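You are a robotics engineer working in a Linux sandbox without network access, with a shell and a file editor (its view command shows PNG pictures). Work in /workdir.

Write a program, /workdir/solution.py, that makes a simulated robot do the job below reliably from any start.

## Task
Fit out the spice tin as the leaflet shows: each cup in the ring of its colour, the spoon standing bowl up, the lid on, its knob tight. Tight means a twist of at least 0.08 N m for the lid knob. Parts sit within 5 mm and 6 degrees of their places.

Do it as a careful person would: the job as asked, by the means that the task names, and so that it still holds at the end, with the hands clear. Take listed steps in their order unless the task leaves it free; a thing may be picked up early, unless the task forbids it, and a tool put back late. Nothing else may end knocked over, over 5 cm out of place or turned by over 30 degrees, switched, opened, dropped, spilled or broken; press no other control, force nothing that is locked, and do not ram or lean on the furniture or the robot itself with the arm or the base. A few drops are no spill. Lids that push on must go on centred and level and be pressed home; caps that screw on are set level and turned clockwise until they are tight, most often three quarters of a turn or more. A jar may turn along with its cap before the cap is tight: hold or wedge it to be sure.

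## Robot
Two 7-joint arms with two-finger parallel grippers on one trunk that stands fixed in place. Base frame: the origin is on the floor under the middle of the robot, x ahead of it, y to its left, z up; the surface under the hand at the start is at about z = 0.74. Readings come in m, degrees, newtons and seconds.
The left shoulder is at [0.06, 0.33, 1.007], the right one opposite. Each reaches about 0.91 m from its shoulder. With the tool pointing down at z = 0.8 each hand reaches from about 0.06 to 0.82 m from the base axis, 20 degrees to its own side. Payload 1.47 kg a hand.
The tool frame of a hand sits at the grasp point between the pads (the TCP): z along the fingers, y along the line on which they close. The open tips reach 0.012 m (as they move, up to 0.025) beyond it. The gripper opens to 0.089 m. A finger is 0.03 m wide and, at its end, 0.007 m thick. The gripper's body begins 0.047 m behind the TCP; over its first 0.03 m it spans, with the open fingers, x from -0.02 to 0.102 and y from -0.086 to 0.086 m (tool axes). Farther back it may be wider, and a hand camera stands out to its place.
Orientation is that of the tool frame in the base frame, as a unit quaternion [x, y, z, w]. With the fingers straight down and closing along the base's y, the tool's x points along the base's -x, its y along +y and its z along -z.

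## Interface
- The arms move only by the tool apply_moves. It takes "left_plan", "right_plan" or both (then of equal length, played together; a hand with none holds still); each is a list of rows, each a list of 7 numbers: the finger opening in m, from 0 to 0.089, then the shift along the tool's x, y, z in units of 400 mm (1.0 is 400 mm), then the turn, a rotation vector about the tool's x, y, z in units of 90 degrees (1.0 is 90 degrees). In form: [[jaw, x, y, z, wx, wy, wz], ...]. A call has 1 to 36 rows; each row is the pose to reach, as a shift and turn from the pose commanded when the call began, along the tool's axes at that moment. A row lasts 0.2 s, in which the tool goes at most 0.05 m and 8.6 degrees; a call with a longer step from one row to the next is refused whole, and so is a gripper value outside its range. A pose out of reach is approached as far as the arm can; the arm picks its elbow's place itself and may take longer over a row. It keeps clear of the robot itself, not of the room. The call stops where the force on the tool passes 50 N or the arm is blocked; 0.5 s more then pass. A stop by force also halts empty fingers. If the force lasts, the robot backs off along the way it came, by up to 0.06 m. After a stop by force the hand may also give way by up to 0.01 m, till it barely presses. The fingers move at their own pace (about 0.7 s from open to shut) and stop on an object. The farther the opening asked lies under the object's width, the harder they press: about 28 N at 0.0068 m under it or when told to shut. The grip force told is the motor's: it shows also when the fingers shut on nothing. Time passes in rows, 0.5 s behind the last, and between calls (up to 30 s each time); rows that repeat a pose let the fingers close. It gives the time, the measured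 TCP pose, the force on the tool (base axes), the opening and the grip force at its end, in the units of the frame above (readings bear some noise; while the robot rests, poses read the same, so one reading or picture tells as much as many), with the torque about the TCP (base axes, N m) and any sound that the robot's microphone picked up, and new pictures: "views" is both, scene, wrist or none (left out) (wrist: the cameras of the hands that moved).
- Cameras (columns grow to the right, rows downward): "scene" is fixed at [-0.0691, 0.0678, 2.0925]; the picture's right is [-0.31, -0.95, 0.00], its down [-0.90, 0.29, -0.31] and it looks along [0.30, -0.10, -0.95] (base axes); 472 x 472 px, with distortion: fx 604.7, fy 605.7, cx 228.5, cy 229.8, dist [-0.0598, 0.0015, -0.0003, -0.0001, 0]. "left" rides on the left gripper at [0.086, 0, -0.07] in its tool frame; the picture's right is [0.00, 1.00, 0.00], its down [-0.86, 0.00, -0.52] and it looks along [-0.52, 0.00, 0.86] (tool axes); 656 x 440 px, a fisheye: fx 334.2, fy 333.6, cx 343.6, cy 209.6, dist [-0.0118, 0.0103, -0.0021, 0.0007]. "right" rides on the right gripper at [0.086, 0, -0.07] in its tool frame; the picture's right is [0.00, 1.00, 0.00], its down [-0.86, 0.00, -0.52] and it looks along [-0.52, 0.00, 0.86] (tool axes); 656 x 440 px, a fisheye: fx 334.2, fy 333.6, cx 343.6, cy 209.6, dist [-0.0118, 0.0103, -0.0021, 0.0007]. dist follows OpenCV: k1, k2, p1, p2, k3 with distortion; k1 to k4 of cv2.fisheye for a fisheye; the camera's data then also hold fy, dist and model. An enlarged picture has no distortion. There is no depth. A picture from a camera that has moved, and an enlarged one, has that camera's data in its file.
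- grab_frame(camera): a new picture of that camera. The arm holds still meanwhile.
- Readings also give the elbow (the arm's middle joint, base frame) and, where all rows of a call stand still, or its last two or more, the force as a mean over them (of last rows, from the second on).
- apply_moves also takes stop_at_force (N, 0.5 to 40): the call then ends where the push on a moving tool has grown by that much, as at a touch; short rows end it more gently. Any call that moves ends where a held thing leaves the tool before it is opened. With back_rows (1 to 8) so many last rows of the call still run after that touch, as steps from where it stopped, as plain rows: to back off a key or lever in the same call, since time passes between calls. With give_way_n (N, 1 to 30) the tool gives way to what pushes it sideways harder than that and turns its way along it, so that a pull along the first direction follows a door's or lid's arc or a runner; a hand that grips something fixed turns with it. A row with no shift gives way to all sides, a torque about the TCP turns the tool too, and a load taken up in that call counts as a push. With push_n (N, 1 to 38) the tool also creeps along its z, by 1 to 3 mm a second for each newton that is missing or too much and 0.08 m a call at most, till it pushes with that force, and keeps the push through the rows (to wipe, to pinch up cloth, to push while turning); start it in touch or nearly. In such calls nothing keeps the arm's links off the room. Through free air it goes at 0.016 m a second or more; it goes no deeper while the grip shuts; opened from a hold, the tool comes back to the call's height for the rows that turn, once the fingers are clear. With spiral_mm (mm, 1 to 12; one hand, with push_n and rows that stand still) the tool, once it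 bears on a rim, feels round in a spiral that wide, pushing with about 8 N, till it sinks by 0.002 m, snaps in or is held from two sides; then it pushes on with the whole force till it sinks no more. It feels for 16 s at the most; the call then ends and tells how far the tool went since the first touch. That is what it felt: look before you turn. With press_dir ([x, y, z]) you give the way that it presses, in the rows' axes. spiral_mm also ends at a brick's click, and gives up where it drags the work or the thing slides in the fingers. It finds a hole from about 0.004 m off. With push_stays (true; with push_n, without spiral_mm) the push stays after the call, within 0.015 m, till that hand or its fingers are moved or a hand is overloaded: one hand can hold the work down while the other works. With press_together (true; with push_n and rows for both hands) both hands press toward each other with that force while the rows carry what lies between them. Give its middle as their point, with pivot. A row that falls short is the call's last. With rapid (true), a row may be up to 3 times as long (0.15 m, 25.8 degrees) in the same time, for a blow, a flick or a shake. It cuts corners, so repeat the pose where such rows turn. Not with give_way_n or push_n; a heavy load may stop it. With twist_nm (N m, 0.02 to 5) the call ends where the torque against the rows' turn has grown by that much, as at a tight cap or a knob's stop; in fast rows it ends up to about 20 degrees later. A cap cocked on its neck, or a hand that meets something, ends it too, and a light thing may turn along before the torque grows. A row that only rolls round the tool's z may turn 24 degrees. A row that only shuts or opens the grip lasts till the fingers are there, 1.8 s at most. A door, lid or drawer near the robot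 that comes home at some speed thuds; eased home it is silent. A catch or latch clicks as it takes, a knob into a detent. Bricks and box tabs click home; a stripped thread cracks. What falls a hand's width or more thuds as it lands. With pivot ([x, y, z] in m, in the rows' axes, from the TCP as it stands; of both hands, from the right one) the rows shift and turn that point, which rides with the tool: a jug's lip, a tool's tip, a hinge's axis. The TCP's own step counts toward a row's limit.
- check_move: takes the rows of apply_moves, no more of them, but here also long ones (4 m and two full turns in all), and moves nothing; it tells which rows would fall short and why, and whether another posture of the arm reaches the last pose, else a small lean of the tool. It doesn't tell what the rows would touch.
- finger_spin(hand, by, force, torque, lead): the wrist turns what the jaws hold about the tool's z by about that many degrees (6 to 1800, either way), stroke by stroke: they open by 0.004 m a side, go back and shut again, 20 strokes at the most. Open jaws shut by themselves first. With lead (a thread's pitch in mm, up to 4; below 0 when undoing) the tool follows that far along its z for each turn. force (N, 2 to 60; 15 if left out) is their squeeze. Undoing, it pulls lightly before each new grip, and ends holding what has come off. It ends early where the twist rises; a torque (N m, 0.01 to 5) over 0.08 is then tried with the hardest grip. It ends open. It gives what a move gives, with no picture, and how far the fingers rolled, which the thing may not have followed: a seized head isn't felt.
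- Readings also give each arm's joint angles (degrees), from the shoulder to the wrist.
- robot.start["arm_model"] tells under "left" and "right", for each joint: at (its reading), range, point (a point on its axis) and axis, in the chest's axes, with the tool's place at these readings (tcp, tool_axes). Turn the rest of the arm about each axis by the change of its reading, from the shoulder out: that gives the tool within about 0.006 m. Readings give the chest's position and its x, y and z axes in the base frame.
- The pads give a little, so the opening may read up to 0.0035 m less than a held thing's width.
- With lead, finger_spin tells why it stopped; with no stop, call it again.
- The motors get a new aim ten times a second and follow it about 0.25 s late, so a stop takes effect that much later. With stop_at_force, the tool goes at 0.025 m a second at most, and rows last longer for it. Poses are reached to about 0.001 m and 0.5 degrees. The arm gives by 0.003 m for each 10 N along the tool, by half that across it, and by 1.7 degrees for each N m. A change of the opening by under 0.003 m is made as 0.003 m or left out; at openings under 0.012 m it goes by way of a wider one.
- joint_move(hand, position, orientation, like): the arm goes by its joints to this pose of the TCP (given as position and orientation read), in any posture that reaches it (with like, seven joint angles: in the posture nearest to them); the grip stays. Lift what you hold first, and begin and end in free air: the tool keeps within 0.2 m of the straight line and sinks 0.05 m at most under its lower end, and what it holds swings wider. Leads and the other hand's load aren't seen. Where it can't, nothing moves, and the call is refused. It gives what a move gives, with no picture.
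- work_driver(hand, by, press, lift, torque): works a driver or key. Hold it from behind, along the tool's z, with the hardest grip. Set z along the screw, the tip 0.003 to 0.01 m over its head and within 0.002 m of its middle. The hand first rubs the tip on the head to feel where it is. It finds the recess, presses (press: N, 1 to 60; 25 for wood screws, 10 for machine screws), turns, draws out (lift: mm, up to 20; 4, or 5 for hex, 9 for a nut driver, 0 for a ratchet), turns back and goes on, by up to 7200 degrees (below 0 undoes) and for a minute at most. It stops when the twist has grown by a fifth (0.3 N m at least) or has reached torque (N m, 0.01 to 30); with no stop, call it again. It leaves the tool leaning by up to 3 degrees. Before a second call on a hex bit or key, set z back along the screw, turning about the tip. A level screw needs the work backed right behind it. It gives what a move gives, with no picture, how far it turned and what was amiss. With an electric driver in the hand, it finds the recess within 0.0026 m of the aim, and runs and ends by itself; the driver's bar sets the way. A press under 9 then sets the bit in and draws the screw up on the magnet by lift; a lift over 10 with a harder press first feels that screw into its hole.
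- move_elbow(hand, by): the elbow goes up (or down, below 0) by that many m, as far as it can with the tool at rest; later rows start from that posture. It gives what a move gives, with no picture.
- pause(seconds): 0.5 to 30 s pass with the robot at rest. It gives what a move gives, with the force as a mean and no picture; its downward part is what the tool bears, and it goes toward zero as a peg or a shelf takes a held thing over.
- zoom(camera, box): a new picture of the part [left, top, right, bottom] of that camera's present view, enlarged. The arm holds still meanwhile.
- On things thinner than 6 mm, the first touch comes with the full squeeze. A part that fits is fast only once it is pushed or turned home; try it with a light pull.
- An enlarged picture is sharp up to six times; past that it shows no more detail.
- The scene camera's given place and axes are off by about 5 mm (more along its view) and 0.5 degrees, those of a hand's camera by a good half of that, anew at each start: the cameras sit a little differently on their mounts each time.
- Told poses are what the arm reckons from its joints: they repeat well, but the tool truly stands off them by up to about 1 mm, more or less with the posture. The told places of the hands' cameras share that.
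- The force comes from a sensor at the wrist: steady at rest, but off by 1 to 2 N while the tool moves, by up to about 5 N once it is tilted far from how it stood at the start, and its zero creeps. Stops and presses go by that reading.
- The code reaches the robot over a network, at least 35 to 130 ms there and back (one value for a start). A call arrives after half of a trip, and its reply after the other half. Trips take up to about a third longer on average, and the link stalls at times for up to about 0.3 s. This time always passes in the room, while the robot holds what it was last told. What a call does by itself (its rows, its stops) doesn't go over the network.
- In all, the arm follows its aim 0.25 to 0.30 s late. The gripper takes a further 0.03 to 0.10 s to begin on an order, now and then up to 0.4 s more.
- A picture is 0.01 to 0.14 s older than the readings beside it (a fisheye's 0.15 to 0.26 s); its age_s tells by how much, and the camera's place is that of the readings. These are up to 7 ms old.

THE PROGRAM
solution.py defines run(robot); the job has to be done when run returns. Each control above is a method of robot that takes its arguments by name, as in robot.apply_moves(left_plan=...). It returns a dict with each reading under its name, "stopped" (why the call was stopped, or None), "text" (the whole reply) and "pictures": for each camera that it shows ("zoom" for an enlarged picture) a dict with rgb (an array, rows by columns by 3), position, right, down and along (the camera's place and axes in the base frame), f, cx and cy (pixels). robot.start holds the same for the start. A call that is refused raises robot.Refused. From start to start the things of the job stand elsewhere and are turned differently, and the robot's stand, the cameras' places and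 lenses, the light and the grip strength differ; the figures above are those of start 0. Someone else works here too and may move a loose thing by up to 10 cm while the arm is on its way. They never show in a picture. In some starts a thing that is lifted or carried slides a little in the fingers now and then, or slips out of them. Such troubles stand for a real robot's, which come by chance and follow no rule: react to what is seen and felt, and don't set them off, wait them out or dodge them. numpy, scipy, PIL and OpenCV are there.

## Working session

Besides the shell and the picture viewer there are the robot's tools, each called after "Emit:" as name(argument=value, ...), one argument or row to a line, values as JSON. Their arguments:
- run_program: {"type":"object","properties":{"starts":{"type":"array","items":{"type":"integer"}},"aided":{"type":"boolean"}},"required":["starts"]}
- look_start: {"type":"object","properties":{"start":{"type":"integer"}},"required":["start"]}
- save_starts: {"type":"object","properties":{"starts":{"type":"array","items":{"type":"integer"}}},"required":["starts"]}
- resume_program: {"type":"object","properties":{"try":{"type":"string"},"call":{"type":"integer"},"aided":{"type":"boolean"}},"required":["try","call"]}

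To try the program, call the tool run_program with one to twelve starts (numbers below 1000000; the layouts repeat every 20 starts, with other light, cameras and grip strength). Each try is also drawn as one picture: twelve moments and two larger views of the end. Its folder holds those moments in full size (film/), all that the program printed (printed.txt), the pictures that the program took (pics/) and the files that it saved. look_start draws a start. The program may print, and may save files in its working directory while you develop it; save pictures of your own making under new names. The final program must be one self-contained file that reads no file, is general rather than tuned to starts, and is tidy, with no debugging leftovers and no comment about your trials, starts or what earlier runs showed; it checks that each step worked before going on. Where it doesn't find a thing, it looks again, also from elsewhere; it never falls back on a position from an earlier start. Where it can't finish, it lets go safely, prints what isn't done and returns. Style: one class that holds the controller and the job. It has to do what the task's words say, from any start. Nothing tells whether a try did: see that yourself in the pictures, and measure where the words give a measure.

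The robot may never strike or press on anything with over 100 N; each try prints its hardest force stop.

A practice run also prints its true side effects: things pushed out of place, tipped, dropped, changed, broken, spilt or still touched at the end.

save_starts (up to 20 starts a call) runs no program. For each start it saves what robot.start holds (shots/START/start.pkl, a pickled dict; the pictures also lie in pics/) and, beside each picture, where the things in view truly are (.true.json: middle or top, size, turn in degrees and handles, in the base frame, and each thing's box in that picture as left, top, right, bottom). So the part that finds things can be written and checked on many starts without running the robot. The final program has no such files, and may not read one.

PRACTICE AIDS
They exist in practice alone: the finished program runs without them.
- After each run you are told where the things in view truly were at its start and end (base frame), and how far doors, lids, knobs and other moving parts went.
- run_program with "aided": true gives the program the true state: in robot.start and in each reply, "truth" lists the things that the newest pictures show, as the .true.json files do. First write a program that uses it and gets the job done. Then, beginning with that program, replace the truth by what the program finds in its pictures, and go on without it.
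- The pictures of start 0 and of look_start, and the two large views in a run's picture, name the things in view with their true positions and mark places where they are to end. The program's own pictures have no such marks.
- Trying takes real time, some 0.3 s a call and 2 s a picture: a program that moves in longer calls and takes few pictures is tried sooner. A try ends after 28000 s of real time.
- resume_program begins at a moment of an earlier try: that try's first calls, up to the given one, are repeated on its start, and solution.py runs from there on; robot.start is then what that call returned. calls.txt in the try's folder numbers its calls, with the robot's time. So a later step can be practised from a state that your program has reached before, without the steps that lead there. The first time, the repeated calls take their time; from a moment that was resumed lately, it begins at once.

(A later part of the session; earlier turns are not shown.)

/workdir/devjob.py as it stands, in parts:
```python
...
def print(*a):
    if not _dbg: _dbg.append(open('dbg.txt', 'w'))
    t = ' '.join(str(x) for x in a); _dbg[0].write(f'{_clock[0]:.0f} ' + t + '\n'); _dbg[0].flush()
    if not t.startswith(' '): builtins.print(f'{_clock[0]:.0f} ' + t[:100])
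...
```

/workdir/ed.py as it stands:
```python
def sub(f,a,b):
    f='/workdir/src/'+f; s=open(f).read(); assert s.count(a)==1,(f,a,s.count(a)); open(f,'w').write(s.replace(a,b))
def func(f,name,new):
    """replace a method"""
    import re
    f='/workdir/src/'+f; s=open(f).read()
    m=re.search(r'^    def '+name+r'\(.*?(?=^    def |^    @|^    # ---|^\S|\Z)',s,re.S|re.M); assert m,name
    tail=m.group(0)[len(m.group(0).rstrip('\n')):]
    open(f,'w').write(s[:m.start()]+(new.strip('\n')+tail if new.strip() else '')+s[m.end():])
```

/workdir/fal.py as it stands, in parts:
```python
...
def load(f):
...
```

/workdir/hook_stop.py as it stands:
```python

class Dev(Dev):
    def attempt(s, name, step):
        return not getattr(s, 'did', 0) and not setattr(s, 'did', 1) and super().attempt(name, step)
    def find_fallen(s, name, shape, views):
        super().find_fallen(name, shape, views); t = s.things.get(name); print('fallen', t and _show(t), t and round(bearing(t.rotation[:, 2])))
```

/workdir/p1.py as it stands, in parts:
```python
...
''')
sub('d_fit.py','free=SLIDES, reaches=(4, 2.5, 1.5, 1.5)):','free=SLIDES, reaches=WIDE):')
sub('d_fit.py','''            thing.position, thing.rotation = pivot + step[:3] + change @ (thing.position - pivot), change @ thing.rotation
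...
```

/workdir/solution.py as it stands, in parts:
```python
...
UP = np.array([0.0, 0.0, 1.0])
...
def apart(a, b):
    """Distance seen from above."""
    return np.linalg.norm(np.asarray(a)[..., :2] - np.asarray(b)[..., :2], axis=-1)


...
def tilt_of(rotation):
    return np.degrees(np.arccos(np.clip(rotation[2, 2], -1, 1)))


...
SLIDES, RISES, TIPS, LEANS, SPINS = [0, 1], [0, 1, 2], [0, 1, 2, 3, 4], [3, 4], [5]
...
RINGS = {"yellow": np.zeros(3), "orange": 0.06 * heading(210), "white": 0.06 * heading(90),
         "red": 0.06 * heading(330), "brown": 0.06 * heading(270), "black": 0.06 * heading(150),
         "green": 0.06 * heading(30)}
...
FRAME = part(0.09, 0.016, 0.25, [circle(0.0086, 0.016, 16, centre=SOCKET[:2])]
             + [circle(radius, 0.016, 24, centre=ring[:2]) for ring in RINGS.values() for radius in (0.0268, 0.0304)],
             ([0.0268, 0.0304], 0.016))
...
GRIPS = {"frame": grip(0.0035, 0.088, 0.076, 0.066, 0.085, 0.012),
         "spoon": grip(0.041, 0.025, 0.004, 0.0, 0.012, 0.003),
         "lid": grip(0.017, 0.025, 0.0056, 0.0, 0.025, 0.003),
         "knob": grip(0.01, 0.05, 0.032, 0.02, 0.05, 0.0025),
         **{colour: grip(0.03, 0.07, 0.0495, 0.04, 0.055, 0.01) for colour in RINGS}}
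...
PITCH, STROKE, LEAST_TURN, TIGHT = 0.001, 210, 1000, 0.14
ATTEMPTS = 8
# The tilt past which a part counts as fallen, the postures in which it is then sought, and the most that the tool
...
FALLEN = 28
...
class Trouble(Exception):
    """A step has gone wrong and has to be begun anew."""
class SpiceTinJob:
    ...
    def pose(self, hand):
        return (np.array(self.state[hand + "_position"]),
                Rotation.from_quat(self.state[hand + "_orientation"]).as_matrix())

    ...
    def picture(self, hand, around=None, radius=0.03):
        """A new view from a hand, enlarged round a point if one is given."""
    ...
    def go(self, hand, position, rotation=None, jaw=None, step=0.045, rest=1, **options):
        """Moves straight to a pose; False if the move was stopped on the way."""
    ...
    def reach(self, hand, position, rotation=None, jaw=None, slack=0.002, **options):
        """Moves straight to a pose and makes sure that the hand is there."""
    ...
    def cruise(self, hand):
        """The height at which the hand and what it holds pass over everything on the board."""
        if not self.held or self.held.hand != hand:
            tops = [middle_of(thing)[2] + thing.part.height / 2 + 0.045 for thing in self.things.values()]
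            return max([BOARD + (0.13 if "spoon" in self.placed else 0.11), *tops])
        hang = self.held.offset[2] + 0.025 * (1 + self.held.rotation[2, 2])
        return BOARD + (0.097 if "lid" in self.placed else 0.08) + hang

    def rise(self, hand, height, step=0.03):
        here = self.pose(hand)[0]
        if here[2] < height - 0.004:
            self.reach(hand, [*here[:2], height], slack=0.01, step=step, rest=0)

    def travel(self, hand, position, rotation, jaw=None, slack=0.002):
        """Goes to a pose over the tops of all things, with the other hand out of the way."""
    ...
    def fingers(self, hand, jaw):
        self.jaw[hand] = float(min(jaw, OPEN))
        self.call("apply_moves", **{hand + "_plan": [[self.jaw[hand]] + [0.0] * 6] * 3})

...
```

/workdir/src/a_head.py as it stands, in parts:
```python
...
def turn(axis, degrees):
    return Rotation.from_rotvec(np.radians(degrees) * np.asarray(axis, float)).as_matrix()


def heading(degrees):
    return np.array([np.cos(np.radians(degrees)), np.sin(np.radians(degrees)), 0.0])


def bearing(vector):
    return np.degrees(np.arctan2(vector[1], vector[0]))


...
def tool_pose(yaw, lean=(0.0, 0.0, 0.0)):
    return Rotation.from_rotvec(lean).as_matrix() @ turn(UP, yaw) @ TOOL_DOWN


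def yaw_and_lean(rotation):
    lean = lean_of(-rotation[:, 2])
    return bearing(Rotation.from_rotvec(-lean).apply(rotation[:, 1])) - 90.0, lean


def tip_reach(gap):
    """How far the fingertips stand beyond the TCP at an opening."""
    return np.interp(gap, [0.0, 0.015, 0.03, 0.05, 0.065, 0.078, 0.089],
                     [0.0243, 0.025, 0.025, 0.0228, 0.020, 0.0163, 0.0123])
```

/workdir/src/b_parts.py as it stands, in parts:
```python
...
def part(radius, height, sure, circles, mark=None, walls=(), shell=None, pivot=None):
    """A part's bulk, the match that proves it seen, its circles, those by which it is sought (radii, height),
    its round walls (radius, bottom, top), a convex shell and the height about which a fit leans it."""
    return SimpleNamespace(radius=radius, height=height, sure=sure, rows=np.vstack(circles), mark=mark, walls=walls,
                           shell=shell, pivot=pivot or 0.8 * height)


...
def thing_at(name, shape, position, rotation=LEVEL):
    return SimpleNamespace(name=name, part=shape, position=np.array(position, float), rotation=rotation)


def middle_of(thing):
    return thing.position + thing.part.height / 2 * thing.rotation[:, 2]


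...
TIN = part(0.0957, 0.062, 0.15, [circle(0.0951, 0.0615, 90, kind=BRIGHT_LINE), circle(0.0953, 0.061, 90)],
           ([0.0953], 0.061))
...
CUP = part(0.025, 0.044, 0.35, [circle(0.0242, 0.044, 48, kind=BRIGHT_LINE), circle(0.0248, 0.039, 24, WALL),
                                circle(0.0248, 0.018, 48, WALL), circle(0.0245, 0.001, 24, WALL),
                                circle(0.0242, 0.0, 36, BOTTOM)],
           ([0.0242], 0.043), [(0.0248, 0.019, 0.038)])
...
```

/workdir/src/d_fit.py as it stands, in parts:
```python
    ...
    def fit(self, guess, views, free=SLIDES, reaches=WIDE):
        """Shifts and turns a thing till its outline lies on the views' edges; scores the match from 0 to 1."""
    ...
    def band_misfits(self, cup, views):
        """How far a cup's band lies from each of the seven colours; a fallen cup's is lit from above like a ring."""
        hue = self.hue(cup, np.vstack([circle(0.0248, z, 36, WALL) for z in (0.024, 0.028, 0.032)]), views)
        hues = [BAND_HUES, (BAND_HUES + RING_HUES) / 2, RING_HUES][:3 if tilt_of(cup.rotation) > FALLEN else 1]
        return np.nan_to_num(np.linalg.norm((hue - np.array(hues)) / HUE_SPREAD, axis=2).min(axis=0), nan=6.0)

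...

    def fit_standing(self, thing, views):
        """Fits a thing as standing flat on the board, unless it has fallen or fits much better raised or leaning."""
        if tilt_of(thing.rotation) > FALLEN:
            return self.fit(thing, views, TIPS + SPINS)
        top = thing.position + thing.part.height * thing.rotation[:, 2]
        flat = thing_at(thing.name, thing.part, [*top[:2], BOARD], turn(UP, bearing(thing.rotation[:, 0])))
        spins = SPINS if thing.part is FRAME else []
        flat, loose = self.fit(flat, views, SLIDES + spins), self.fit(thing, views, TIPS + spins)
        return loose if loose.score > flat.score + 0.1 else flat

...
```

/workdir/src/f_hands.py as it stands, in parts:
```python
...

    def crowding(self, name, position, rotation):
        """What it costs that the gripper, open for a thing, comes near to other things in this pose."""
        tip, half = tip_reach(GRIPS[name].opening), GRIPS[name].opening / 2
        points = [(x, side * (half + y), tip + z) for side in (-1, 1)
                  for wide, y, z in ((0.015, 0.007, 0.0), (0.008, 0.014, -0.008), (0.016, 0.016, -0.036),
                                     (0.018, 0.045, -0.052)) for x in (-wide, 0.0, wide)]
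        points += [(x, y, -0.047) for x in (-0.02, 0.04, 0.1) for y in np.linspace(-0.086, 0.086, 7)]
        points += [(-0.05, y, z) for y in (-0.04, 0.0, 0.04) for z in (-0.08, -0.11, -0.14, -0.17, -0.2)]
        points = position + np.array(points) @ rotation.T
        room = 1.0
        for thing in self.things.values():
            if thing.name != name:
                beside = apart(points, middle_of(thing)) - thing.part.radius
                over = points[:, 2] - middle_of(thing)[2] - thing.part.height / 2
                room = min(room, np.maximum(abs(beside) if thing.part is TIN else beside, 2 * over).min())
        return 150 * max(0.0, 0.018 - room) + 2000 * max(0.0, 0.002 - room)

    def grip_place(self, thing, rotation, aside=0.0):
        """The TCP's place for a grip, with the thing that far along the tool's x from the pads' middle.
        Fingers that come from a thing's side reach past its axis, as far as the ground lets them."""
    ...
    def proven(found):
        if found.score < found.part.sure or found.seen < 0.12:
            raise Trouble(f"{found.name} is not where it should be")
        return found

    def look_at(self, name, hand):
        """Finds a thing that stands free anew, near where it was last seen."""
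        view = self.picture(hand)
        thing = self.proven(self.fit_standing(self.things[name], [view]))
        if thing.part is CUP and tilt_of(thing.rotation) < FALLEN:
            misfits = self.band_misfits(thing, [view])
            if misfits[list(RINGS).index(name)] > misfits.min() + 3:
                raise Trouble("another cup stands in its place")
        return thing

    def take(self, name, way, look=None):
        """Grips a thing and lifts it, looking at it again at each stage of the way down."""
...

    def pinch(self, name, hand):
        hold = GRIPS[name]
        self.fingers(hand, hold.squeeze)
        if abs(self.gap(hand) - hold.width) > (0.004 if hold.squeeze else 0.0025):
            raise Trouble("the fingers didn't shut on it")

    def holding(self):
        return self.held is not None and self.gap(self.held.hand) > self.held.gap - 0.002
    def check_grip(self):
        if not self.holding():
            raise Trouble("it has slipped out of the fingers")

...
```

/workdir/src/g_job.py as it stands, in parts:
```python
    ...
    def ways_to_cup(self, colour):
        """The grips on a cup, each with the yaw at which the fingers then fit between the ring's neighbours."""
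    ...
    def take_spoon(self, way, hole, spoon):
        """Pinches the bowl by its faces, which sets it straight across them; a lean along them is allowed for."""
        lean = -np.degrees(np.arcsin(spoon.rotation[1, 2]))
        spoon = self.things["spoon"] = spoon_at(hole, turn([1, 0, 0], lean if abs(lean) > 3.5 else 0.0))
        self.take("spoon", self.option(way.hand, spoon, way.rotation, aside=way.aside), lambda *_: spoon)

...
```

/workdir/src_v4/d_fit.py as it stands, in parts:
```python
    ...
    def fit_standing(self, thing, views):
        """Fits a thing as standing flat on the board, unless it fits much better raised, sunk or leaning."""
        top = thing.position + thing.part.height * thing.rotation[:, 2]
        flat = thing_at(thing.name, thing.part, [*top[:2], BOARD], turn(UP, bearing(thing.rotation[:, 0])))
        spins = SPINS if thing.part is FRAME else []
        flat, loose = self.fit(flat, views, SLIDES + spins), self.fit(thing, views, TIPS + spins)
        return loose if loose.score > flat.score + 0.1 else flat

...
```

View /workdir/v.png

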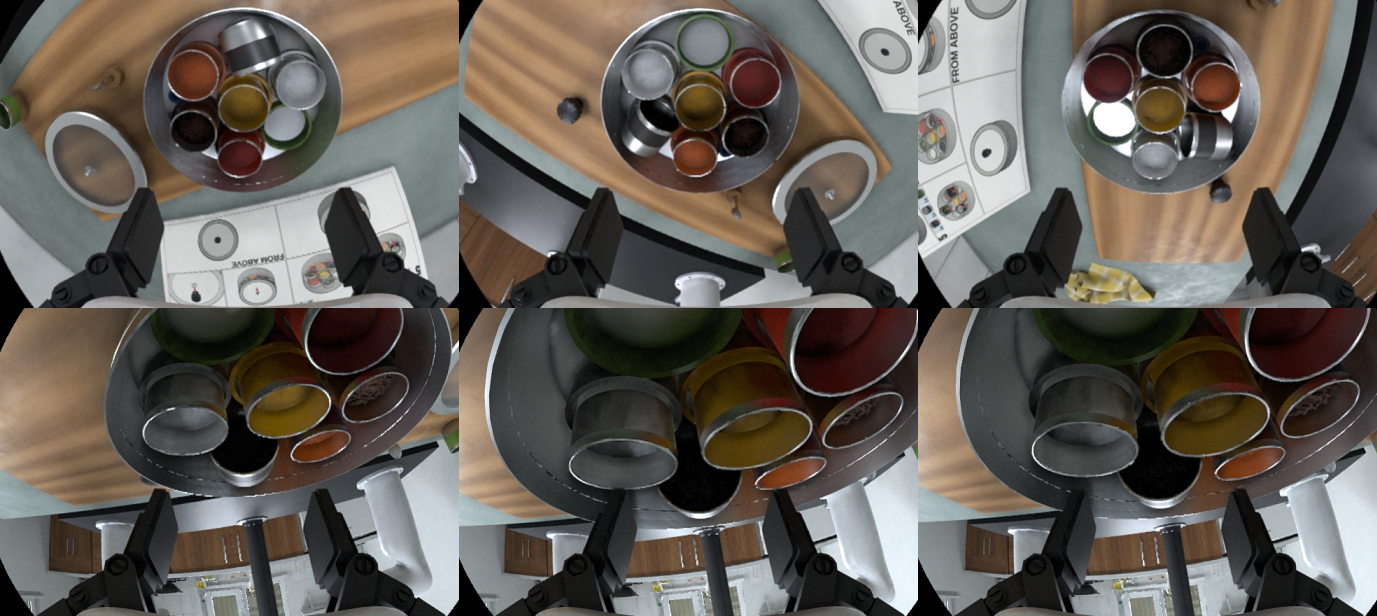

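```bash
cd /workdir && cat > t33.py <<'E'
from fal import *
G={'024_240_3':(82,-5),'025_301':(95,132),'025_302':(63,-15),'025_306':(33,-59)}
def pts(op):
    tip,half=tip_reach(op),op/2
    P=[(x,s*(half+y),tip+z) for s in(-1,1) for z in np.arange(0,-.037,-.004) for w,y in((.015,0),(.015,.007),(.008,.014 if z<-.007 else .007)) for x in(-w,-w/2,0,w/2,w)]
    P+=[(x,s*(half+.045),tip-.052) for s in(-1,1) for x in(-.018,0,.018)]
    P+=[(x,y,-.047) for x in(-.02,.04,.1) for y in np.linspace(-.086,.086,7)]
    return np.array(P)
def room(P,t):
    l=(P-middle_of(t))@t.rotation; b=np.hypot(l[:,0],l[:,1])-t.part.radius; o=abs(l[:,2])-t.part.height/2
    return np.maximum(abs(b) if t.part is TIN else b,o).min()
for f,(tilt,d) in G.items():
    j,vs,name,t=load(f); c=np.array(t['centre']); R=turn(heading(d+90),tilt); cup=thing_at(name,CUP,c-.022*R[:,2],R); a=R[:,2]
    others=[x for n,x in j.things.items() if n!='frame']; res=[]
    for m in range(-40,41,10):
      for p in (-30,-15,0,15,30):
        for flip in (0,):
          rot=tool_pose(d+180+m)@turn([0,1,0],-p)
          for al in (-.015,-.01,-.005,0,.005,.01,.015):
            for sink in (.003,):
              for op in (.055,.06,.07,.08,.088):
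                P0=pts(op)
                for lat in (-.006,-.003,0,.003,.006):
                    tips=c+rot@[al,lat,sink]; P=tips-rot[:,2]*tip_reach(.05)+P0@rot.T
                    r1=min(room(P,x) for x in others); r0=room(P,cup); res.append((round(min(r0,r1)*1000,1),round(r0*1000,1),m,p,al,op,lat))
    res.sort(reverse=True); print(f,name,tilt,[n for n in j.placed]); 
    for r in res[:4]: print('    ',r)
    print('     m=0,lat=0',[r for r in res if r[2]==0 and r[6]==0][:2]); print('     lat=0,op=.07',[r for r in res if r[5]==.07 and r[6]==0][:2])
E
python3 t33.py | sed 's/np.float64//g'
```

```text
024_240_3 black 82 ['frame', 'yellow', 'orange', 'white', 'red', 'brown']
     ((0.9), (6.9), -30, 0, -0.015, 0.08, 0)
     ((0.8), (8.6), -30, 0, -0.015, 0.088, -0.003)
     ((0.7), (12.3), -20, 0, -0.015, 0.088, 0)
     ((0.7), (9.9), -20, 0, -0.015, 0.08, 0.003)
     m=0,lat=0 [((-0.6), (2.5), 0, -30, -0.015, 0.055, 0), ((-1.0), (2.5), 0, -15, -0.015, 0.055, 0)]
     lat=0,op=.07 [((0.3), (6.0), -20, 30, -0.015, 0.07, 0), ((0.3), (3.6), -20, 0, -0.015, 0.07, 0)]
025_301 red 95 ['frame', 'yellow', 'orange', 'white']
     ((1.1), (2.4), 20, 0, 0.015, 0.07, -0.003)
     ((0.7), (13.8), 20, 30, -0.015, 0.088, 0)
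     ((0.7), (13.1), 20, 30, -0.015, 0.088, -0.003)
     ((0.7), (11.3), 20, 30, -0.015, 0.088, 0.003)
     m=0,lat=0 [((0.5), (2.5), 0, 0, 0.015, 0.055, 0), ((0.1), (2.5), 0, 15, 0.015, 0.055, 0)]
     lat=0,op=.07 [((0.7), (6.0), 10, 0, 0.015, 0.07, 0), ((0.7), (4.6), 20, 0, 0.01, 0.07, 0)]
025_302 brown 63 ['frame', 'yellow', 'orange', 'white', 'red']
     ((-1.3), (17.3), -10, 30, -0.015, 0.088, 0)
     ((-1.3), (16.6), -10, 30, -0.015, 0.088, -0.003)
     ((-1.3), (14.4), -10, 30, -0.015, 0.088, 0.003)
     ((-1.3), (13.7), -10, 30, -0.015, 0.088, -0.006)
     m=0,lat=0 [((-2.9), (5.0), 0, -30, 0.015, 0.06, 0), ((-3.3), (19.2), 0, 30, -0.015, 0.088, 0)]
     lat=0,op=.07 [((-3.6), (5.2), -20, 30, -0.015, 0.07, 0), ((-4.1), (1.9), 40, 30, -0.015, 0.07, 0)]
025_306 orange 33 ['frame', 'yellow']
     ((8.3), (12.2), 40, -15, -0.015, 0.088, 0.006)
     ((7.6), (13.0), 40, 0, -0.015, 0.088, 0.006)
     ((7.4), (10.5), 40, -30, -0.01, 0.088, 0.006)
     ((7.3), (9.0), -30, 15, 0.015, 0.088, 0.003)
     m=0,lat=0 [((-3.6), (5.0), 0, 30, -0.015, 0.06, 0), ((-3.6), (5.0), 0, -30, 0.015, 0.06, 0)]
     lat=0,op=.07 [((1.5), (4.5), -30, 0, 0.015, 0.07, 0), ((1.4), (5.5), 30, 0, -0.015, 0.07, 0)]
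```

```bash
cd /workdir && python3 - <<'E'
from ed import *
func('f_hands.py','crowding','''
    def crowding(self, name, position, rotation):
        """What it costs that the gripper, open for a thing, comes near to other things in this pose."""
        tip, half = tip_reach(GRIPS[name].opening), GRIPS[name].opening / 2
        finger = [(0.015, 0.007, z) for z in np.arange(0, -0.037, -0.007)] + [(0.016, 0.016, -0.036)]
        finger += [(0.008, 0.014, z) for z in np.arange(-0.008, -0.03, -0.007)] + [(0.018, 0.045, -0.052)]
        points = [(x, side * (half + y), tip + z) for side in (-1, 1) for wide, y, z in finger
                  for x in (-wide, 0.0, wide)]
        points += [(x, y, -0.047) for x in (-0.02, 0.04, 0.1) for y in np.linspace(-0.086, 0.086, 7)]
        points += [(-0.05, y, z) for y in (-0.04, 0.0, 0.04) for z in np.arange(-0.08, -0.21, -0.03)]
        points = position + np.array(points) @ rotation.T
        room = 1.0
        for thing in self.things.values():
            if thing.name != name:
                beside = apart(points, middle_of(thing)) - thing.part.radius
                over = points[:, 2] - middle_of(thing)[2] - thing.part.height / 2
                room = min(room, np.maximum(abs(beside) if thing.part is TIN else beside, 2 * over).min())
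        return 150 * max(0.0, 0.018 - room) + 2000 * max(0.0, 0.002 - room)
''')
func('f_hands.py','fit_standing' if 0 else 'look_at','''
    def look_at(self, name, hand):
        """Finds a thing that stands free anew, near where it was last seen."""
        view = self.picture(hand)
        thing = self.proven(self.fit_standing(self.things[name], [view]))
        if thing.part is CUP:
            misfits = self.band_misfits(thing, [view])
            if misfits[list(RINGS).index(name)] > misfits.min() + 3:
                raise Trouble("another cup stands in its place")
        return thing
''')
sub('d_fit.py','''unless it has fallen or fits much better raised or leaning."""
        if tilt_of(thing.rotation) > FALLEN:
            return self.fit(thing, views, TIPS + SPINS)
''','''unless it fits much better raised, sunk or leaning."""
''')
func('f_hands.py','take','''
    def approach(self, name, way, blind):
        """Brings the open fingers round a thing; unless blind, it looks again at each stage of the way down.
        Round a fallen thing the fingers go as far as its neighbours let them."""
        hand, hold, thing = way.hand, GRIPS[name], self.things[name]
        back, planned, fallen = -way.rotation[:, 2], thing.rotation, tilt_of(thing.rotation) > FALLEN
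        above = way.position + back * (self.cruise(hand) - way.position[2]) / back[2]
        self.travel(hand, above, way.rotation, hold.opening, 0.004)
        for stage in range(5):
            if not blind and not fallen:
                thing = self.things[name] = self.look_at(name, hand)
            rotation = thing.rotation @ planned.T @ way.rotation if thing.part is FRAME else way.rotation
            place = self.grip_place(thing, rotation, way.aside)
            off = (place - self.pose(hand)[0]) @ rotation
            if np.linalg.norm(off[:2]) < 0.002 and abs(off[2]) < 0.003:
                return
            if stage == 0 or np.linalg.norm(off[:2]) > 0.004:
                over = thing.part.height - hold.tips + 0.015 + 0.025 * (1 - back @ thing.rotation[:, 2])
                self.reach(hand, place + over * back, rotation, step=0.005, stop_at_force=8)
            elif not self.go(hand, place, rotation, step=0.005, rest=2, stop_at_force=4):
                if fallen and (self.pose(hand)[0] - place) @ back < 0.022:
                    return
                raise Trouble("the fingers met something")
        raise Trouble("it doesn't stay in its place")

    def take(self, name, way, blind=False):
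        """Grips a thing and lifts it."""
        hand = way.hand
        self.approach(name, way, blind)
        self.pinch(name, hand)
        thing, (position, rotation) = self.things[name], self.pose(hand)
        offset = (thing.position - position) @ rotation
        offset[1] = -GRIPS[name].tips * thing.rotation[:, 2] @ rotation[:, 1]
        self.held = SimpleNamespace(name=name, hand=hand, offset=offset, rotation=rotation.T @ thing.rotation,
                                    gap=self.gap(hand), origin=thing_at(name, thing.part, thing.position,
                                                                        thing.rotation))
        self.reach(hand, position + 0.025 * UP, slack=0.004, step=0.008, rest=0)
        self.check_grip()
        self.rise(hand, self.cruise(hand))
        self.check_grip()
''')
func('f_hands.py','pinch','''
    def pinch(self, name, hand):
        hold, fallen = GRIPS[name], tilt_of(self.things[name].rotation) > FALLEN
        self.fingers(hand, hold.squeeze)
        if abs(self.gap(hand) - hold.width) > (0.008 if fallen else 0.004 if hold.squeeze else 0.0025):
            raise Trouble("the fingers didn't shut on it")
''')
sub('g_job.py','aside=way.aside), lambda *_: spoon)','aside=way.aside), blind=True)')
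E
HOOK=hook_stop.py python3 mk.py 6 0.456,-0.06; sed -i 's/^ATTEMPTS = 8/ATTEMPTS = 3/' solution.py
```

```text
(no output)
```

Emit:
resume_program(
  try="024_start240",
  call=148,
  aided=true,
)

```text
start 240: the program ran to its end; ended at 525 s after 110 calls; force stops 0; side effects: none; picture: runs/027_start240/film.png
truly, at the start (base frame, m): cup frame middle [0.456, 0.18, 0.757], turned -90.0 degrees; turmeric cup middle [0.253, -0.25, 0.771], turned 150.0 degrees; chilli cup middle [0.301, 0.078, 0.771], turned -93.0 degrees; cardamom cup middle [0.285, -0.39, 0.771], turned 126.0 degrees; salt cup middle [0.261, 0.246, 0.771], turned 64.0 degrees; peppercorn cup middle [0.277, -0.045, 0.771], turned -178.0 degrees; masala cup middle [0.282, 0.16, 0.771], turned 97.0 degrees; clove cup middle [0.276, -0.154, 0.771], turned 75.0 degrees; spice spoon middle [0.361, -0.185, 0.777], turned -90.0 degrees; spice tin lid middle [0.449, -0.317, 0.763], turned -176.0 degrees; lid knob middle [0.361, 0.068, 0.763], turned -90.0 degrees; spice tin middle [0.456, -0.06, 0.78], turned -90.0 degrees; spice board middle [0.406, -0.06, 0.751], turned -90.0 degrees; spice tin leaflet middle [0.73, -0.104, 0.873], turned -99.0 degrees; yellow napkin middle [0.576, 0.465, 0.756], its own corners [[0.616, 0.5, 0.741], [0.66, 0.397, 0.75], [0.582, 0.336, 0.741], [0.443, 0.573, 0.741]], 34% lying open
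truly, at the end (base frame, m): cup frame middle [0.456, -0.057, 0.76], turned -88.0 degrees; cardamom cup middle [0.285, -0.39, 0.771], turned 126.0 degrees; salt cup middle [0.453, 0.003, 0.774], turned 65.0 degrees; spice tin lid middle [0.449, -0.317, 0.763], turned -176.0 degrees; lid knob middle [0.361, 0.068, 0.763], turned -90.0 degrees; yellow napkin middle [0.576, 0.465, 0.756], its own corners [[0.616, 0.5, 0.741], [0.66, 0.397, 0.75], [0.582, 0.336, 0.741], [0.443, 0.573, 0.741]], 34% lying open
298 fallen black [ 0.3828 -0.0264  0.7802] tilt 81.0 s 0.32/3.14 -4
331 Step 'black': the fingers met something.
393 fallen black [ 0.383  -0.0278  0.7816] tilt 78.2 s 0.37/2.38 -1
425 Step 'black': the fingers met something.
488 fallen black [ 0.3821 -0.0275  0.7819] tilt 79.9 s 0.30/2.67 -3
519 Step 'black': the fingers met something.
525 Not done: black, green, spoon, lid, knob
```

```bash
cd /workdir && grep " way" runs/027_start240/dbg.txt; python3 tl.py 027_start240 322 333 cup | cut -c1-190 | grep -v check_move; cat > t34.py <<'E'
from fal import *
G={'024_240_3':(82,-5),'025_301':(95,132),'025_302':(63,-15),'025_306':(33,-59),'025_300':(90,121),'025_307':(179,0)}
for f,(tilt,d) in G.items():
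    j,vs,name,t=load(f); c=np.array(t['centre']); R=turn(heading(d+90),tilt); j.things[name]=thing_at(name,CUP,c-.022*R[:,2],R)
    W=sorted(j.ways_to_cup(name),key=lambda w:w.cost); print(f,len(W))
    for w in W[:7]: print('    ',w.hand,round(w.cost,1),'crowd',round(j.crowding(name,w.position,w.rotation),1),'yaw',round(yaw_and_lean(w.rotation)[0]),'lean',round(tilt_of(-w.rotation)),round(bearing(-w.rotation[:,2])),w.position.round(3).tolist())
E
python3 t34.py
```

```text
322    way left 31.8 -189 True
417    way left 25.6 -186 True
511    way left 30.7 -188 True
33 joint_move  
35 326.6 l 19  [0.4574, -0.0188, 0.858] yaw 171 lean [-6. 32.] F [-2.4, -0.1, 0.7] gap 0.07 g 0.0  
36 329.0 l 9 {'stop_at_force': 8} [0.4373, -0.0225, 0.8286] yaw 171 lean [-7. 32.] F [-2.2, -0.1, 0.9] gap 0.07 g 0.1  
37 330.6 l 10 {'stop_at_force': 4} [0.4299, -0.0241, 0.8174] yaw 171 lean [-7. 32.] F [-2.0, 0.0, 1.5] gap 0.07 g 0.2 stopped in row 5 (left hand): the force on the tool changed by as much 
        -> cup frame (0.456, -0.057, 0.76) 0 -89.0
        -> chilli cup (0.508, -0.087, 0.774) 0 -93.0
        -> salt cup (0.451, 0.004, 0.78) 17 68.0
        -> peppercorn cup (0.403, -0.029, 0.786) 81 123.0
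38 331.6 l 2  [0.4303, -0.0237, 0.8595] yaw 171 lean [-6. 32.] F [-2.0, -0.1, 0.9] gap 0.07 g 0.1  
        -> salt cup (0.454, 0.003, 0.774) 0 65.0
024_240_3 28
     left 26.6 crowd 17.6 yaw -188 lean 24 17 [0.417, -0.027, 0.799]
     left 26.8 crowd 18.4 yaw -189 lean 33 9 [0.418, -0.027, 0.798]
     right 27.0 crowd 17.6 yaw -188 lean 24 17 [0.417, -0.027, 0.799]
     right 27.2 crowd 18.4 yaw -189 lean 33 9 [0.418, -0.027, 0.798]
     left 27.4 crowd 17.7 yaw -187 lean 15 33 [0.415, -0.026, 0.8]
     right 27.8 crowd 17.7 yaw -187 lean 15 33 [0.415, -0.026, 0.8]
     left 28.1 crowd 17.7 yaw -187 lean 10 73 [0.413, -0.026, 0.801]
025_301 24
     right 17.9 crowd 6.5 yaw -50 lean 28 157 [0.493, -0.12, 0.798]
     right 30.0 crowd 17.8 yaw -49 lean 19 171 [0.495, -0.122, 0.798]
     right 37.1 crowd 24.3 yaw -47 lean 13 -160 [0.496, -0.124, 0.799]
     right 37.1 crowd 25.6 yaw -48 lean 25 125 [0.496, -0.118, 0.798]
     right 37.8 crowd 25.6 yaw -48 lean 15 121 [0.497, -0.12, 0.799]
     right 38.4 crowd 24.9 yaw -46 lean 13 -114 [0.498, -0.126, 0.799]
     right 39.2 crowd 25.1 yaw -45 lean 19 -85 [0.5, -0.128, 0.798]
025_302 38
     right 22.6 crowd 13.4 yaw -187 lean 18 -55 [0.566, -0.223, 0.8]
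     right 24.2 crowd 15.5 yaw -185 lean 26 -38 [0.568, -0.223, 0.798]
     right 31.8 crowd 22.3 yaw -188 lean 14 -89 [0.564, -0.223, 0.8]
     right 36.5 crowd 26.6 yaw -189 lean 15 -129 [0.562, -0.223, 0.8]
     right 36.6 crowd 26.6 yaw -195 lean 7 165 [0.563, -0.219, 0.801]
     right 36.6 crowd 27.0 yaw -195 lean 3 -15 [0.565, -0.22, 0.801]
     right 36.9 crowd 28.8 yaw -195 lean 33 -15 [0.57, -0.221, 0.797]
025_306 96
     right 2.5 crowd 2.3 yaw -90 lean 33 -59 [0.414, -0.062, 0.806]
     left 2.7 crowd 2.3 yaw 45 lean 33 -59 [0.419, -0.052, 0.81]
     left 2.8 crowd 2.3 yaw 30 lean 33 -59 [0.42, -0.053, 0.809]
     right 3.0 crowd 2.8 yaw -105 lean 33 -59 [0.413, -0.062, 0.807]
     left 3.6 crowd 2.8 yaw -105 lean 33 -59 [0.413, -0.062, 0.807]
     left 3.7 crowd 3.6 yaw -210 lean 33 -59 [0.41, -0.054, 0.812]
     right 3.7 crowd 3.6 yaw -210 lean 33 -59 [0.41, -0.054, 0.812]
025_300 28
     right 13.2 crowd 1.8 yaw -59 lean 1 -149 [0.35, -0.123, 0.789]
     right 15.5 crowd 4.7 yaw -59 lean 10 127 [0.349, -0.121, 0.789]
     right 16.8 crowd 4.7 yaw -59 lean 10 -65 [0.352, -0.125, 0.789]
     right 25.0 crowd 14.8 yaw -59 lean 20 124 [0.348, -0.119, 0.788]
     right 27.6 crowd 14.8 yaw -59 lean 20 -62 [0.353, -0.128, 0.788]
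     right 32.3 crowd 21.5 yaw -58 lean 17 67 [0.352, -0.119, 0.788]
     right 32.9 crowd 21.5 yaw -59 lean 14 31 [0.353, -0.121, 0.788]
025_307 48
     right 15.9 crowd 0.0 yaw -255 lean 30 -77 [0.458, -0.218, 0.78]
     right 16.0 crowd 0.0 yaw -270 lean 30 -92 [0.456, -0.218, 0.78]
     right 16.4 crowd 0.2 yaw -45 lean 31 136 [0.451, -0.206, 0.78]
     right 16.5 crowd 0.0 yaw 75 lean 30 -107 [0.454, -0.218, 0.78]
     right 16.8 crowd 1.0 yaw -240 lean 30 -62 [0.46, -0.217, 0.78]
     right 16.9 crowd 0.0 yaw -30 lean 31 151 [0.449, -0.207, 0.78]
     right 17.1 crowd 1.5 yaw -135 lean 29 46 [0.461, -0.206, 0.78]
```

```bash
cd /workdir && ls && wc -l src/*.py && cat src/a_head.py src/b_parts.py
```

```text
base.py
cal1.py
cal2.py
close.pkl
colours.pkl
dev.py
devjob.py
dry.py
e1.py
e2.py
ed.py
exp.py
fal.py
fallen
hook_drop.py
hook_stop.py
lines.npy
logger.py
mk.py
mont.py
mounts.pkl
p1.py
pics
prof.py
runs
seed.py
shots
solution.py
src
src_v2
src_v3
src_v4
start0
t1.py
t10.py
t11.py
t12.py
t13.py
t14.py
t15.py
t16.py
t17.py
t18.py
t19.py
t2.py
t20.py
t21.py
t22.py
t23.py
t24.py
t25.py
t26.py
t27.py
t28.py
t29.py
t3.py
t30.py
t31.py
t32.py
t33.py
t34.py
t4.py
t_cal.py
tab.py
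tab2.py
tl.py
v.png
v_knob.png
v_spoon.png
vis.py
   88 src/a_head.py
  111 src/b_parts.py
  143 src/c_vision.py
  241 src/d_fit.py
  128 src/e_motion.py
  242 src/f_hands.py
  355 src/g_job.py
 1308 total
"""Fit out the spice tin: frame, seven cups, spoon, lid and knob, in the leaflet's order."""
from functools import partial
from types import SimpleNamespace

import cv2
import numpy as np
from scipy.ndimage import gaussian_filter1d, maximum_filter
from scipy.optimize import least_squares, linear_sum_assignment
from scipy.spatial import Delaunay
from scipy.spatial.transform import Rotation

UP = np.array([0.0, 0.0, 1.0])
LEVEL = np.eye(3)
TOOL_DOWN = np.diag([-1.0, 1.0, -1.0])

# The robot.
SIDE = {"left": 1, "right": -1}
OTHER = {"left": "right", "right": "left"}
SHOULDER = np.array([0.06, 0.33, 1.007])
PARKING = np.array([0.3, 0.52, 1.04])
EASY_POSTURE = [10.0, -44.0, -35.0, 134.0, -28.0, 87.0, -72.0]
SURVEY = np.array([[0.46, 0.3, 1.04], [0.46, 0.04, 1.04], [0.33, -0.06, 1.04], [0.33, 0.13, 1.04], [0.33, 0.3, 1.04]])
SURVEY_SHIFTS = np.array([[0.0, 0.0, 0.0], [0.04, 0.07, -0.04], [-0.04, -0.04, -0.06], [0.08, 0.03, -0.02]])
CAMERA_PLACE = np.array([0.086, 0.0, -0.0693])
CAMERA_AXES = np.array([[0.0, -0.856, -0.517], [1.0, 0.0, 0.0], [0.0, -0.517, 0.856]])
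OPEN = 0.089
# Straight edges of a finger as the hand camera sees them, in mm from the middle of the pad's plane
# at the fingertip: from, to, outward direction, number of points.
FINGER_EDGES = [((-14.5, 0.15, -33.0), (-14.5, 0.15, -5.0), (0, -1, 0), 14),
                ((11.0, 0.0, -1.71), (-11.0, 0.0, -1.78), (0, 0, 1), 12),
                ((15.0, 3.0, -1.53), (15.0, 5.5, -1.48), (0, 0, 1), 5),
                ((16.0, 7.02, -4.0), (16.0, 7.06, -15.0), (0, 1, 0), 7),
                ((8.0, 13.84, -11.0), (8.0, 14.09, -33.0), (0, 1, 0), 12)]


def turn(axis, degrees):
    return Rotation.from_rotvec(np.radians(degrees) * np.asarray(axis, float)).as_matrix()


def heading(degrees):
    return np.array([np.cos(np.radians(degrees)), np.sin(np.radians(degrees)), 0.0])


def bearing(vector):
    return np.degrees(np.arctan2(vector[1], vector[0]))


def wrap(degrees):
    return (degrees + 180.0) % 360.0 - 180.0


def apart(a, b):
    """Distance seen from above."""
    return np.linalg.norm(np.asarray(a)[..., :2] - np.asarray(b)[..., :2], axis=-1)


def unit(vectors):
    return vectors / (np.linalg.norm(vectors, axis=-1, keepdims=True) + 1e-12)


def lean_of(axis):
    """The shortest turn from upright to an axis, as a rotation vector."""
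    return unit(np.cross(UP, axis)) * np.arccos(np.clip(axis[2], -1, 1))


def angle_between(a, b):
    return np.degrees(Rotation.from_matrix(a.T @ b).magnitude())


def tilt_of(rotation):
    return np.degrees(np.arccos(np.clip(rotation[2, 2], -1, 1)))


def tool_pose(yaw, lean=(0.0, 0.0, 0.0)):
    return Rotation.from_rotvec(lean).as_matrix() @ turn(UP, yaw) @ TOOL_DOWN


def yaw_and_lean(rotation):
    lean = lean_of(-rotation[:, 2])
    return bearing(Rotation.from_rotvec(-lean).apply(rotation[:, 1])) - 90.0, lean


def tip_reach(gap):
    """How far the fingertips stand beyond the TCP at an opening."""
    return np.interp(gap, [0.0, 0.015, 0.03, 0.05, 0.065, 0.078, 0.089],
                     [0.0243, 0.025, 0.025, 0.0228, 0.020, 0.0163, 0.0123])


EDGE, BRIGHT_LINE, BRIGHTENING = range(3)
# Which way a circle of a part's outline faces: outward and upward.
TOP, WALL, BOTTOM = (0, 1), (1, 0), (0, -1)
# What a fit may change, of the shifts along x, y, z and the turns about them.
SLIDES, RISES, TIPS, LEANS, SPINS = [0, 1], [0, 1, 2], [0, 1, 2, 3, 4], [3, 4], [5]
# How many pixels from the outline a fit looks for edges, round by round.
NEAR, WIDE, ENLARGED = (4, 2.5, 1.5, 1.5), (6, 4, 2.5, 1.5, 1.5), (12, 8, 4, 2, 2)


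def circle(radius, height, count, facing=TOP, centre=(0.0, 0.0), kind=EDGE):
    """Outline rows [point, tangent, facing, kind] of a circle round a part's axis."""
    angle = np.arange(count) * 2 * np.pi / count
    out = np.c_[np.cos(angle), np.sin(angle), np.zeros(count)]
    return np.c_[radius * out + [*centre, height], np.cross(UP, out), facing[0] * out + facing[1] * UP,
                 np.full(count, kind)]


def part(radius, height, sure, circles, mark=None, walls=(), shell=None, pivot=None):
    """A part's bulk, the match that proves it seen, its circles, those by which it is sought (radii, height),
    its round walls (radius, bottom, top), a convex shell and the height about which a fit leans it."""
    return SimpleNamespace(radius=radius, height=height, sure=sure, rows=np.vstack(circles), mark=mark, walls=walls,
                           shell=shell, pivot=pivot or 0.8 * height)


def grip(tips, opening, width, squeeze, release, play):
    """How high over its foot a part is pinched; the finger openings to come, as read, as asked and to leave;
    and how early it may touch down in its place without standing on an edge."""
    return SimpleNamespace(tips=tips, opening=opening, width=width, squeeze=squeeze, release=release, play=play)


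def thing_at(name, shape, position, rotation=LEVEL):
    return SimpleNamespace(name=name, part=shape, position=np.array(position, float), rotation=rotation)


def middle_of(thing):
    return thing.position + thing.part.height / 2 * thing.rotation[:, 2]


def lowest(thing):
    """The height of the lowest point of a thing's outline."""
    return thing.position[2] + (thing.part.rows[:, :3] @ thing.rotation[2]).min()


def best_of(things):
    return max(things, key=lambda thing: thing.score, default=None)


# The parts. The frame's own axes are those of the base when it lies as the leaflet draws it.
TABLE, BOARD = 0.74, 0.749
RINGS = {"yellow": np.zeros(3), "orange": 0.06 * heading(210), "white": 0.06 * heading(90),
         "red": 0.06 * heading(330), "brown": 0.06 * heading(270), "black": 0.06 * heading(150),
         "green": 0.06 * heading(30)}
SOCKET = 0.076 * heading(240)
TIN = part(0.0957, 0.062, 0.15, [circle(0.0951, 0.0615, 90, kind=BRIGHT_LINE), circle(0.0953, 0.061, 90)],
           ([0.0953], 0.061))
LID = part(0.099, 0.016, 0.4, [circle(0.079, 0.014, 72), circle(0.0975, 0.013, 72)], ([0.079, 0.0975], 0.0135))
FRAME = part(0.09, 0.016, 0.25, [circle(0.0086, 0.016, 16, centre=SOCKET[:2])]
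             + [circle(radius, 0.016, 24, centre=ring[:2]) for ring in RINGS.values() for radius in (0.0268, 0.0304)],
             ([0.0268, 0.0304], 0.016))
CUP = part(0.025, 0.044, 0.35, [circle(0.0242, 0.044, 48, kind=BRIGHT_LINE), circle(0.0248, 0.039, 24, WALL),
                                circle(0.0248, 0.018, 48, WALL), circle(0.0245, 0.001, 24, WALL),
                                circle(0.0242, 0.0, 36, BOTTOM)],
           ([0.0242], 0.043), [(0.0248, 0.019, 0.038)])
KNOB = part(0.016, 0.028, 0.25, [circle(0.0156, 0.026, 40), circle(0.0156, 0.016, 32, WALL),
                                 circle(0.01, 0.0, 24, WALL), circle(0.01, 0.0, 24, BOTTOM),
                                 circle(0.0156, 0.016, 32, BOTTOM)],
            ([0.0157], 0.025), [(0.0158, 0.016, 0.026)])
BOWL = np.array([[x, radius * c, 0.047 + radius * s] for c, s, _ in map(heading, range(0, 360, 15))
                 for x, radius in ((-0.002, 0.009), (0.001, 0.0063), (0.0022, 0.0034))])
SPOON = part(0.012, 0.056, 0.25, [circle(0.003, 0.038, 8)], walls=[(0.003, 0.017, 0.038)], shell=BOWL, pivot=0.007)
HOLDER = part(0.012, 0.014, 0.25, [circle(0.012, 0.014, 36), circle(0.0038, 0.014, 16),
                                   circle(0.012, 0.0, 24, WALL)],
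              ([0.012, 0.004], 0.014), [(0.012, 0.001, 0.014)])
SOCKET_TOP = part(0.0086, 0.016, 0.3, [circle(0.0086, 0.016, 32), circle(0.005, 0.016, 24)])
GRIPS = {"frame": grip(0.0035, 0.088, 0.076, 0.066, 0.085, 0.012),
         "spoon": grip(0.041, 0.025, 0.004, 0.0, 0.012, 0.003),
         "lid": grip(0.017, 0.025, 0.0056, 0.0, 0.025, 0.003),
         "knob": grip(0.01, 0.05, 0.032, 0.02, 0.05, 0.0025),
         **{colour: grip(0.03, 0.07, 0.0495, 0.04, 0.055, 0.01) for colour in RINGS}}
# Where a part is tried beside the aim, along the tool's axes, when it doesn't go in.
NUDGES = 0.0025 * np.array([[0, 0, 0], [0, 0, 0], [1, 0, 0], [-1, 0, 0], [0, 1, 0], [0, -1, 0]])
# Heights over the board at which the parts' feet end.
IN_TIN, LID_SEAT, KNOB_START, KNOB_SEAT = 0.003, 0.05, 0.07, 0.066
# How far over the floor of its hole the spoon is held at the end of the way down.
SPOON_DROP = 0.0085
# The knob's thread in m a turn, a stroke of the wrist and the least turn to tightness in degrees, tight in N m.
PITCH, STROKE, LEAST_TURN, TIGHT = 0.001, 210, 1000, 0.14
ATTEMPTS = 8
# The tilt past which a part counts as fallen, the postures in which it is then sought, and the most that the tool
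# leans to stand it up.
FALLEN = 28
POSTURES = [LEVEL, turn([1, 0, 0], 180)] + [turn(heading(direction), tilt) for tilt in (35, 65, 95, 130)
                                            for direction in range(0, 360, 30)]
MOST_LEAN = np.radians(65)
# Hues as log(red / green), log(green / blue) and log(brightest), in the order of RINGS.
RING_HUES = np.array([[0.27, 0.87, 5.2], [0.58, 0.49, 5.15], [0.04, 0.06, 5.3], [0.84, 0.25, 5.0],
                      [0.37, 0.27, 4.6], [0.15, 0.12, 4.2], [-0.08, 0.56, 4.8]])
BAND_HUES = np.array([[0.35, 1.75, 4.8], [0.77, 0.96, 4.65], [0.15, 0.13, 4.75], [1.06, 0.49, 4.5],
                      [0.47, 0.47, 4.15], [0.25, 0.27, 3.65], [-0.15, 0.78, 4.35]])
HUE_SPREAD = np.array([0.1, 0.15, 0.3])
TABLE_GRID = np.stack(np.meshgrid(np.arange(0.15, 0.8, 0.001), np.arange(-0.65, 0.6, 0.001), indexing="ij"), -1)


def spoon_at(hole, lean):
    return thing_at("spoon", SPOON, hole + SPOON.pivot * (UP - lean[:, 2]), lean)


class Trouble(Exception):
    """A step has gone wrong and has to be begun anew."""
```

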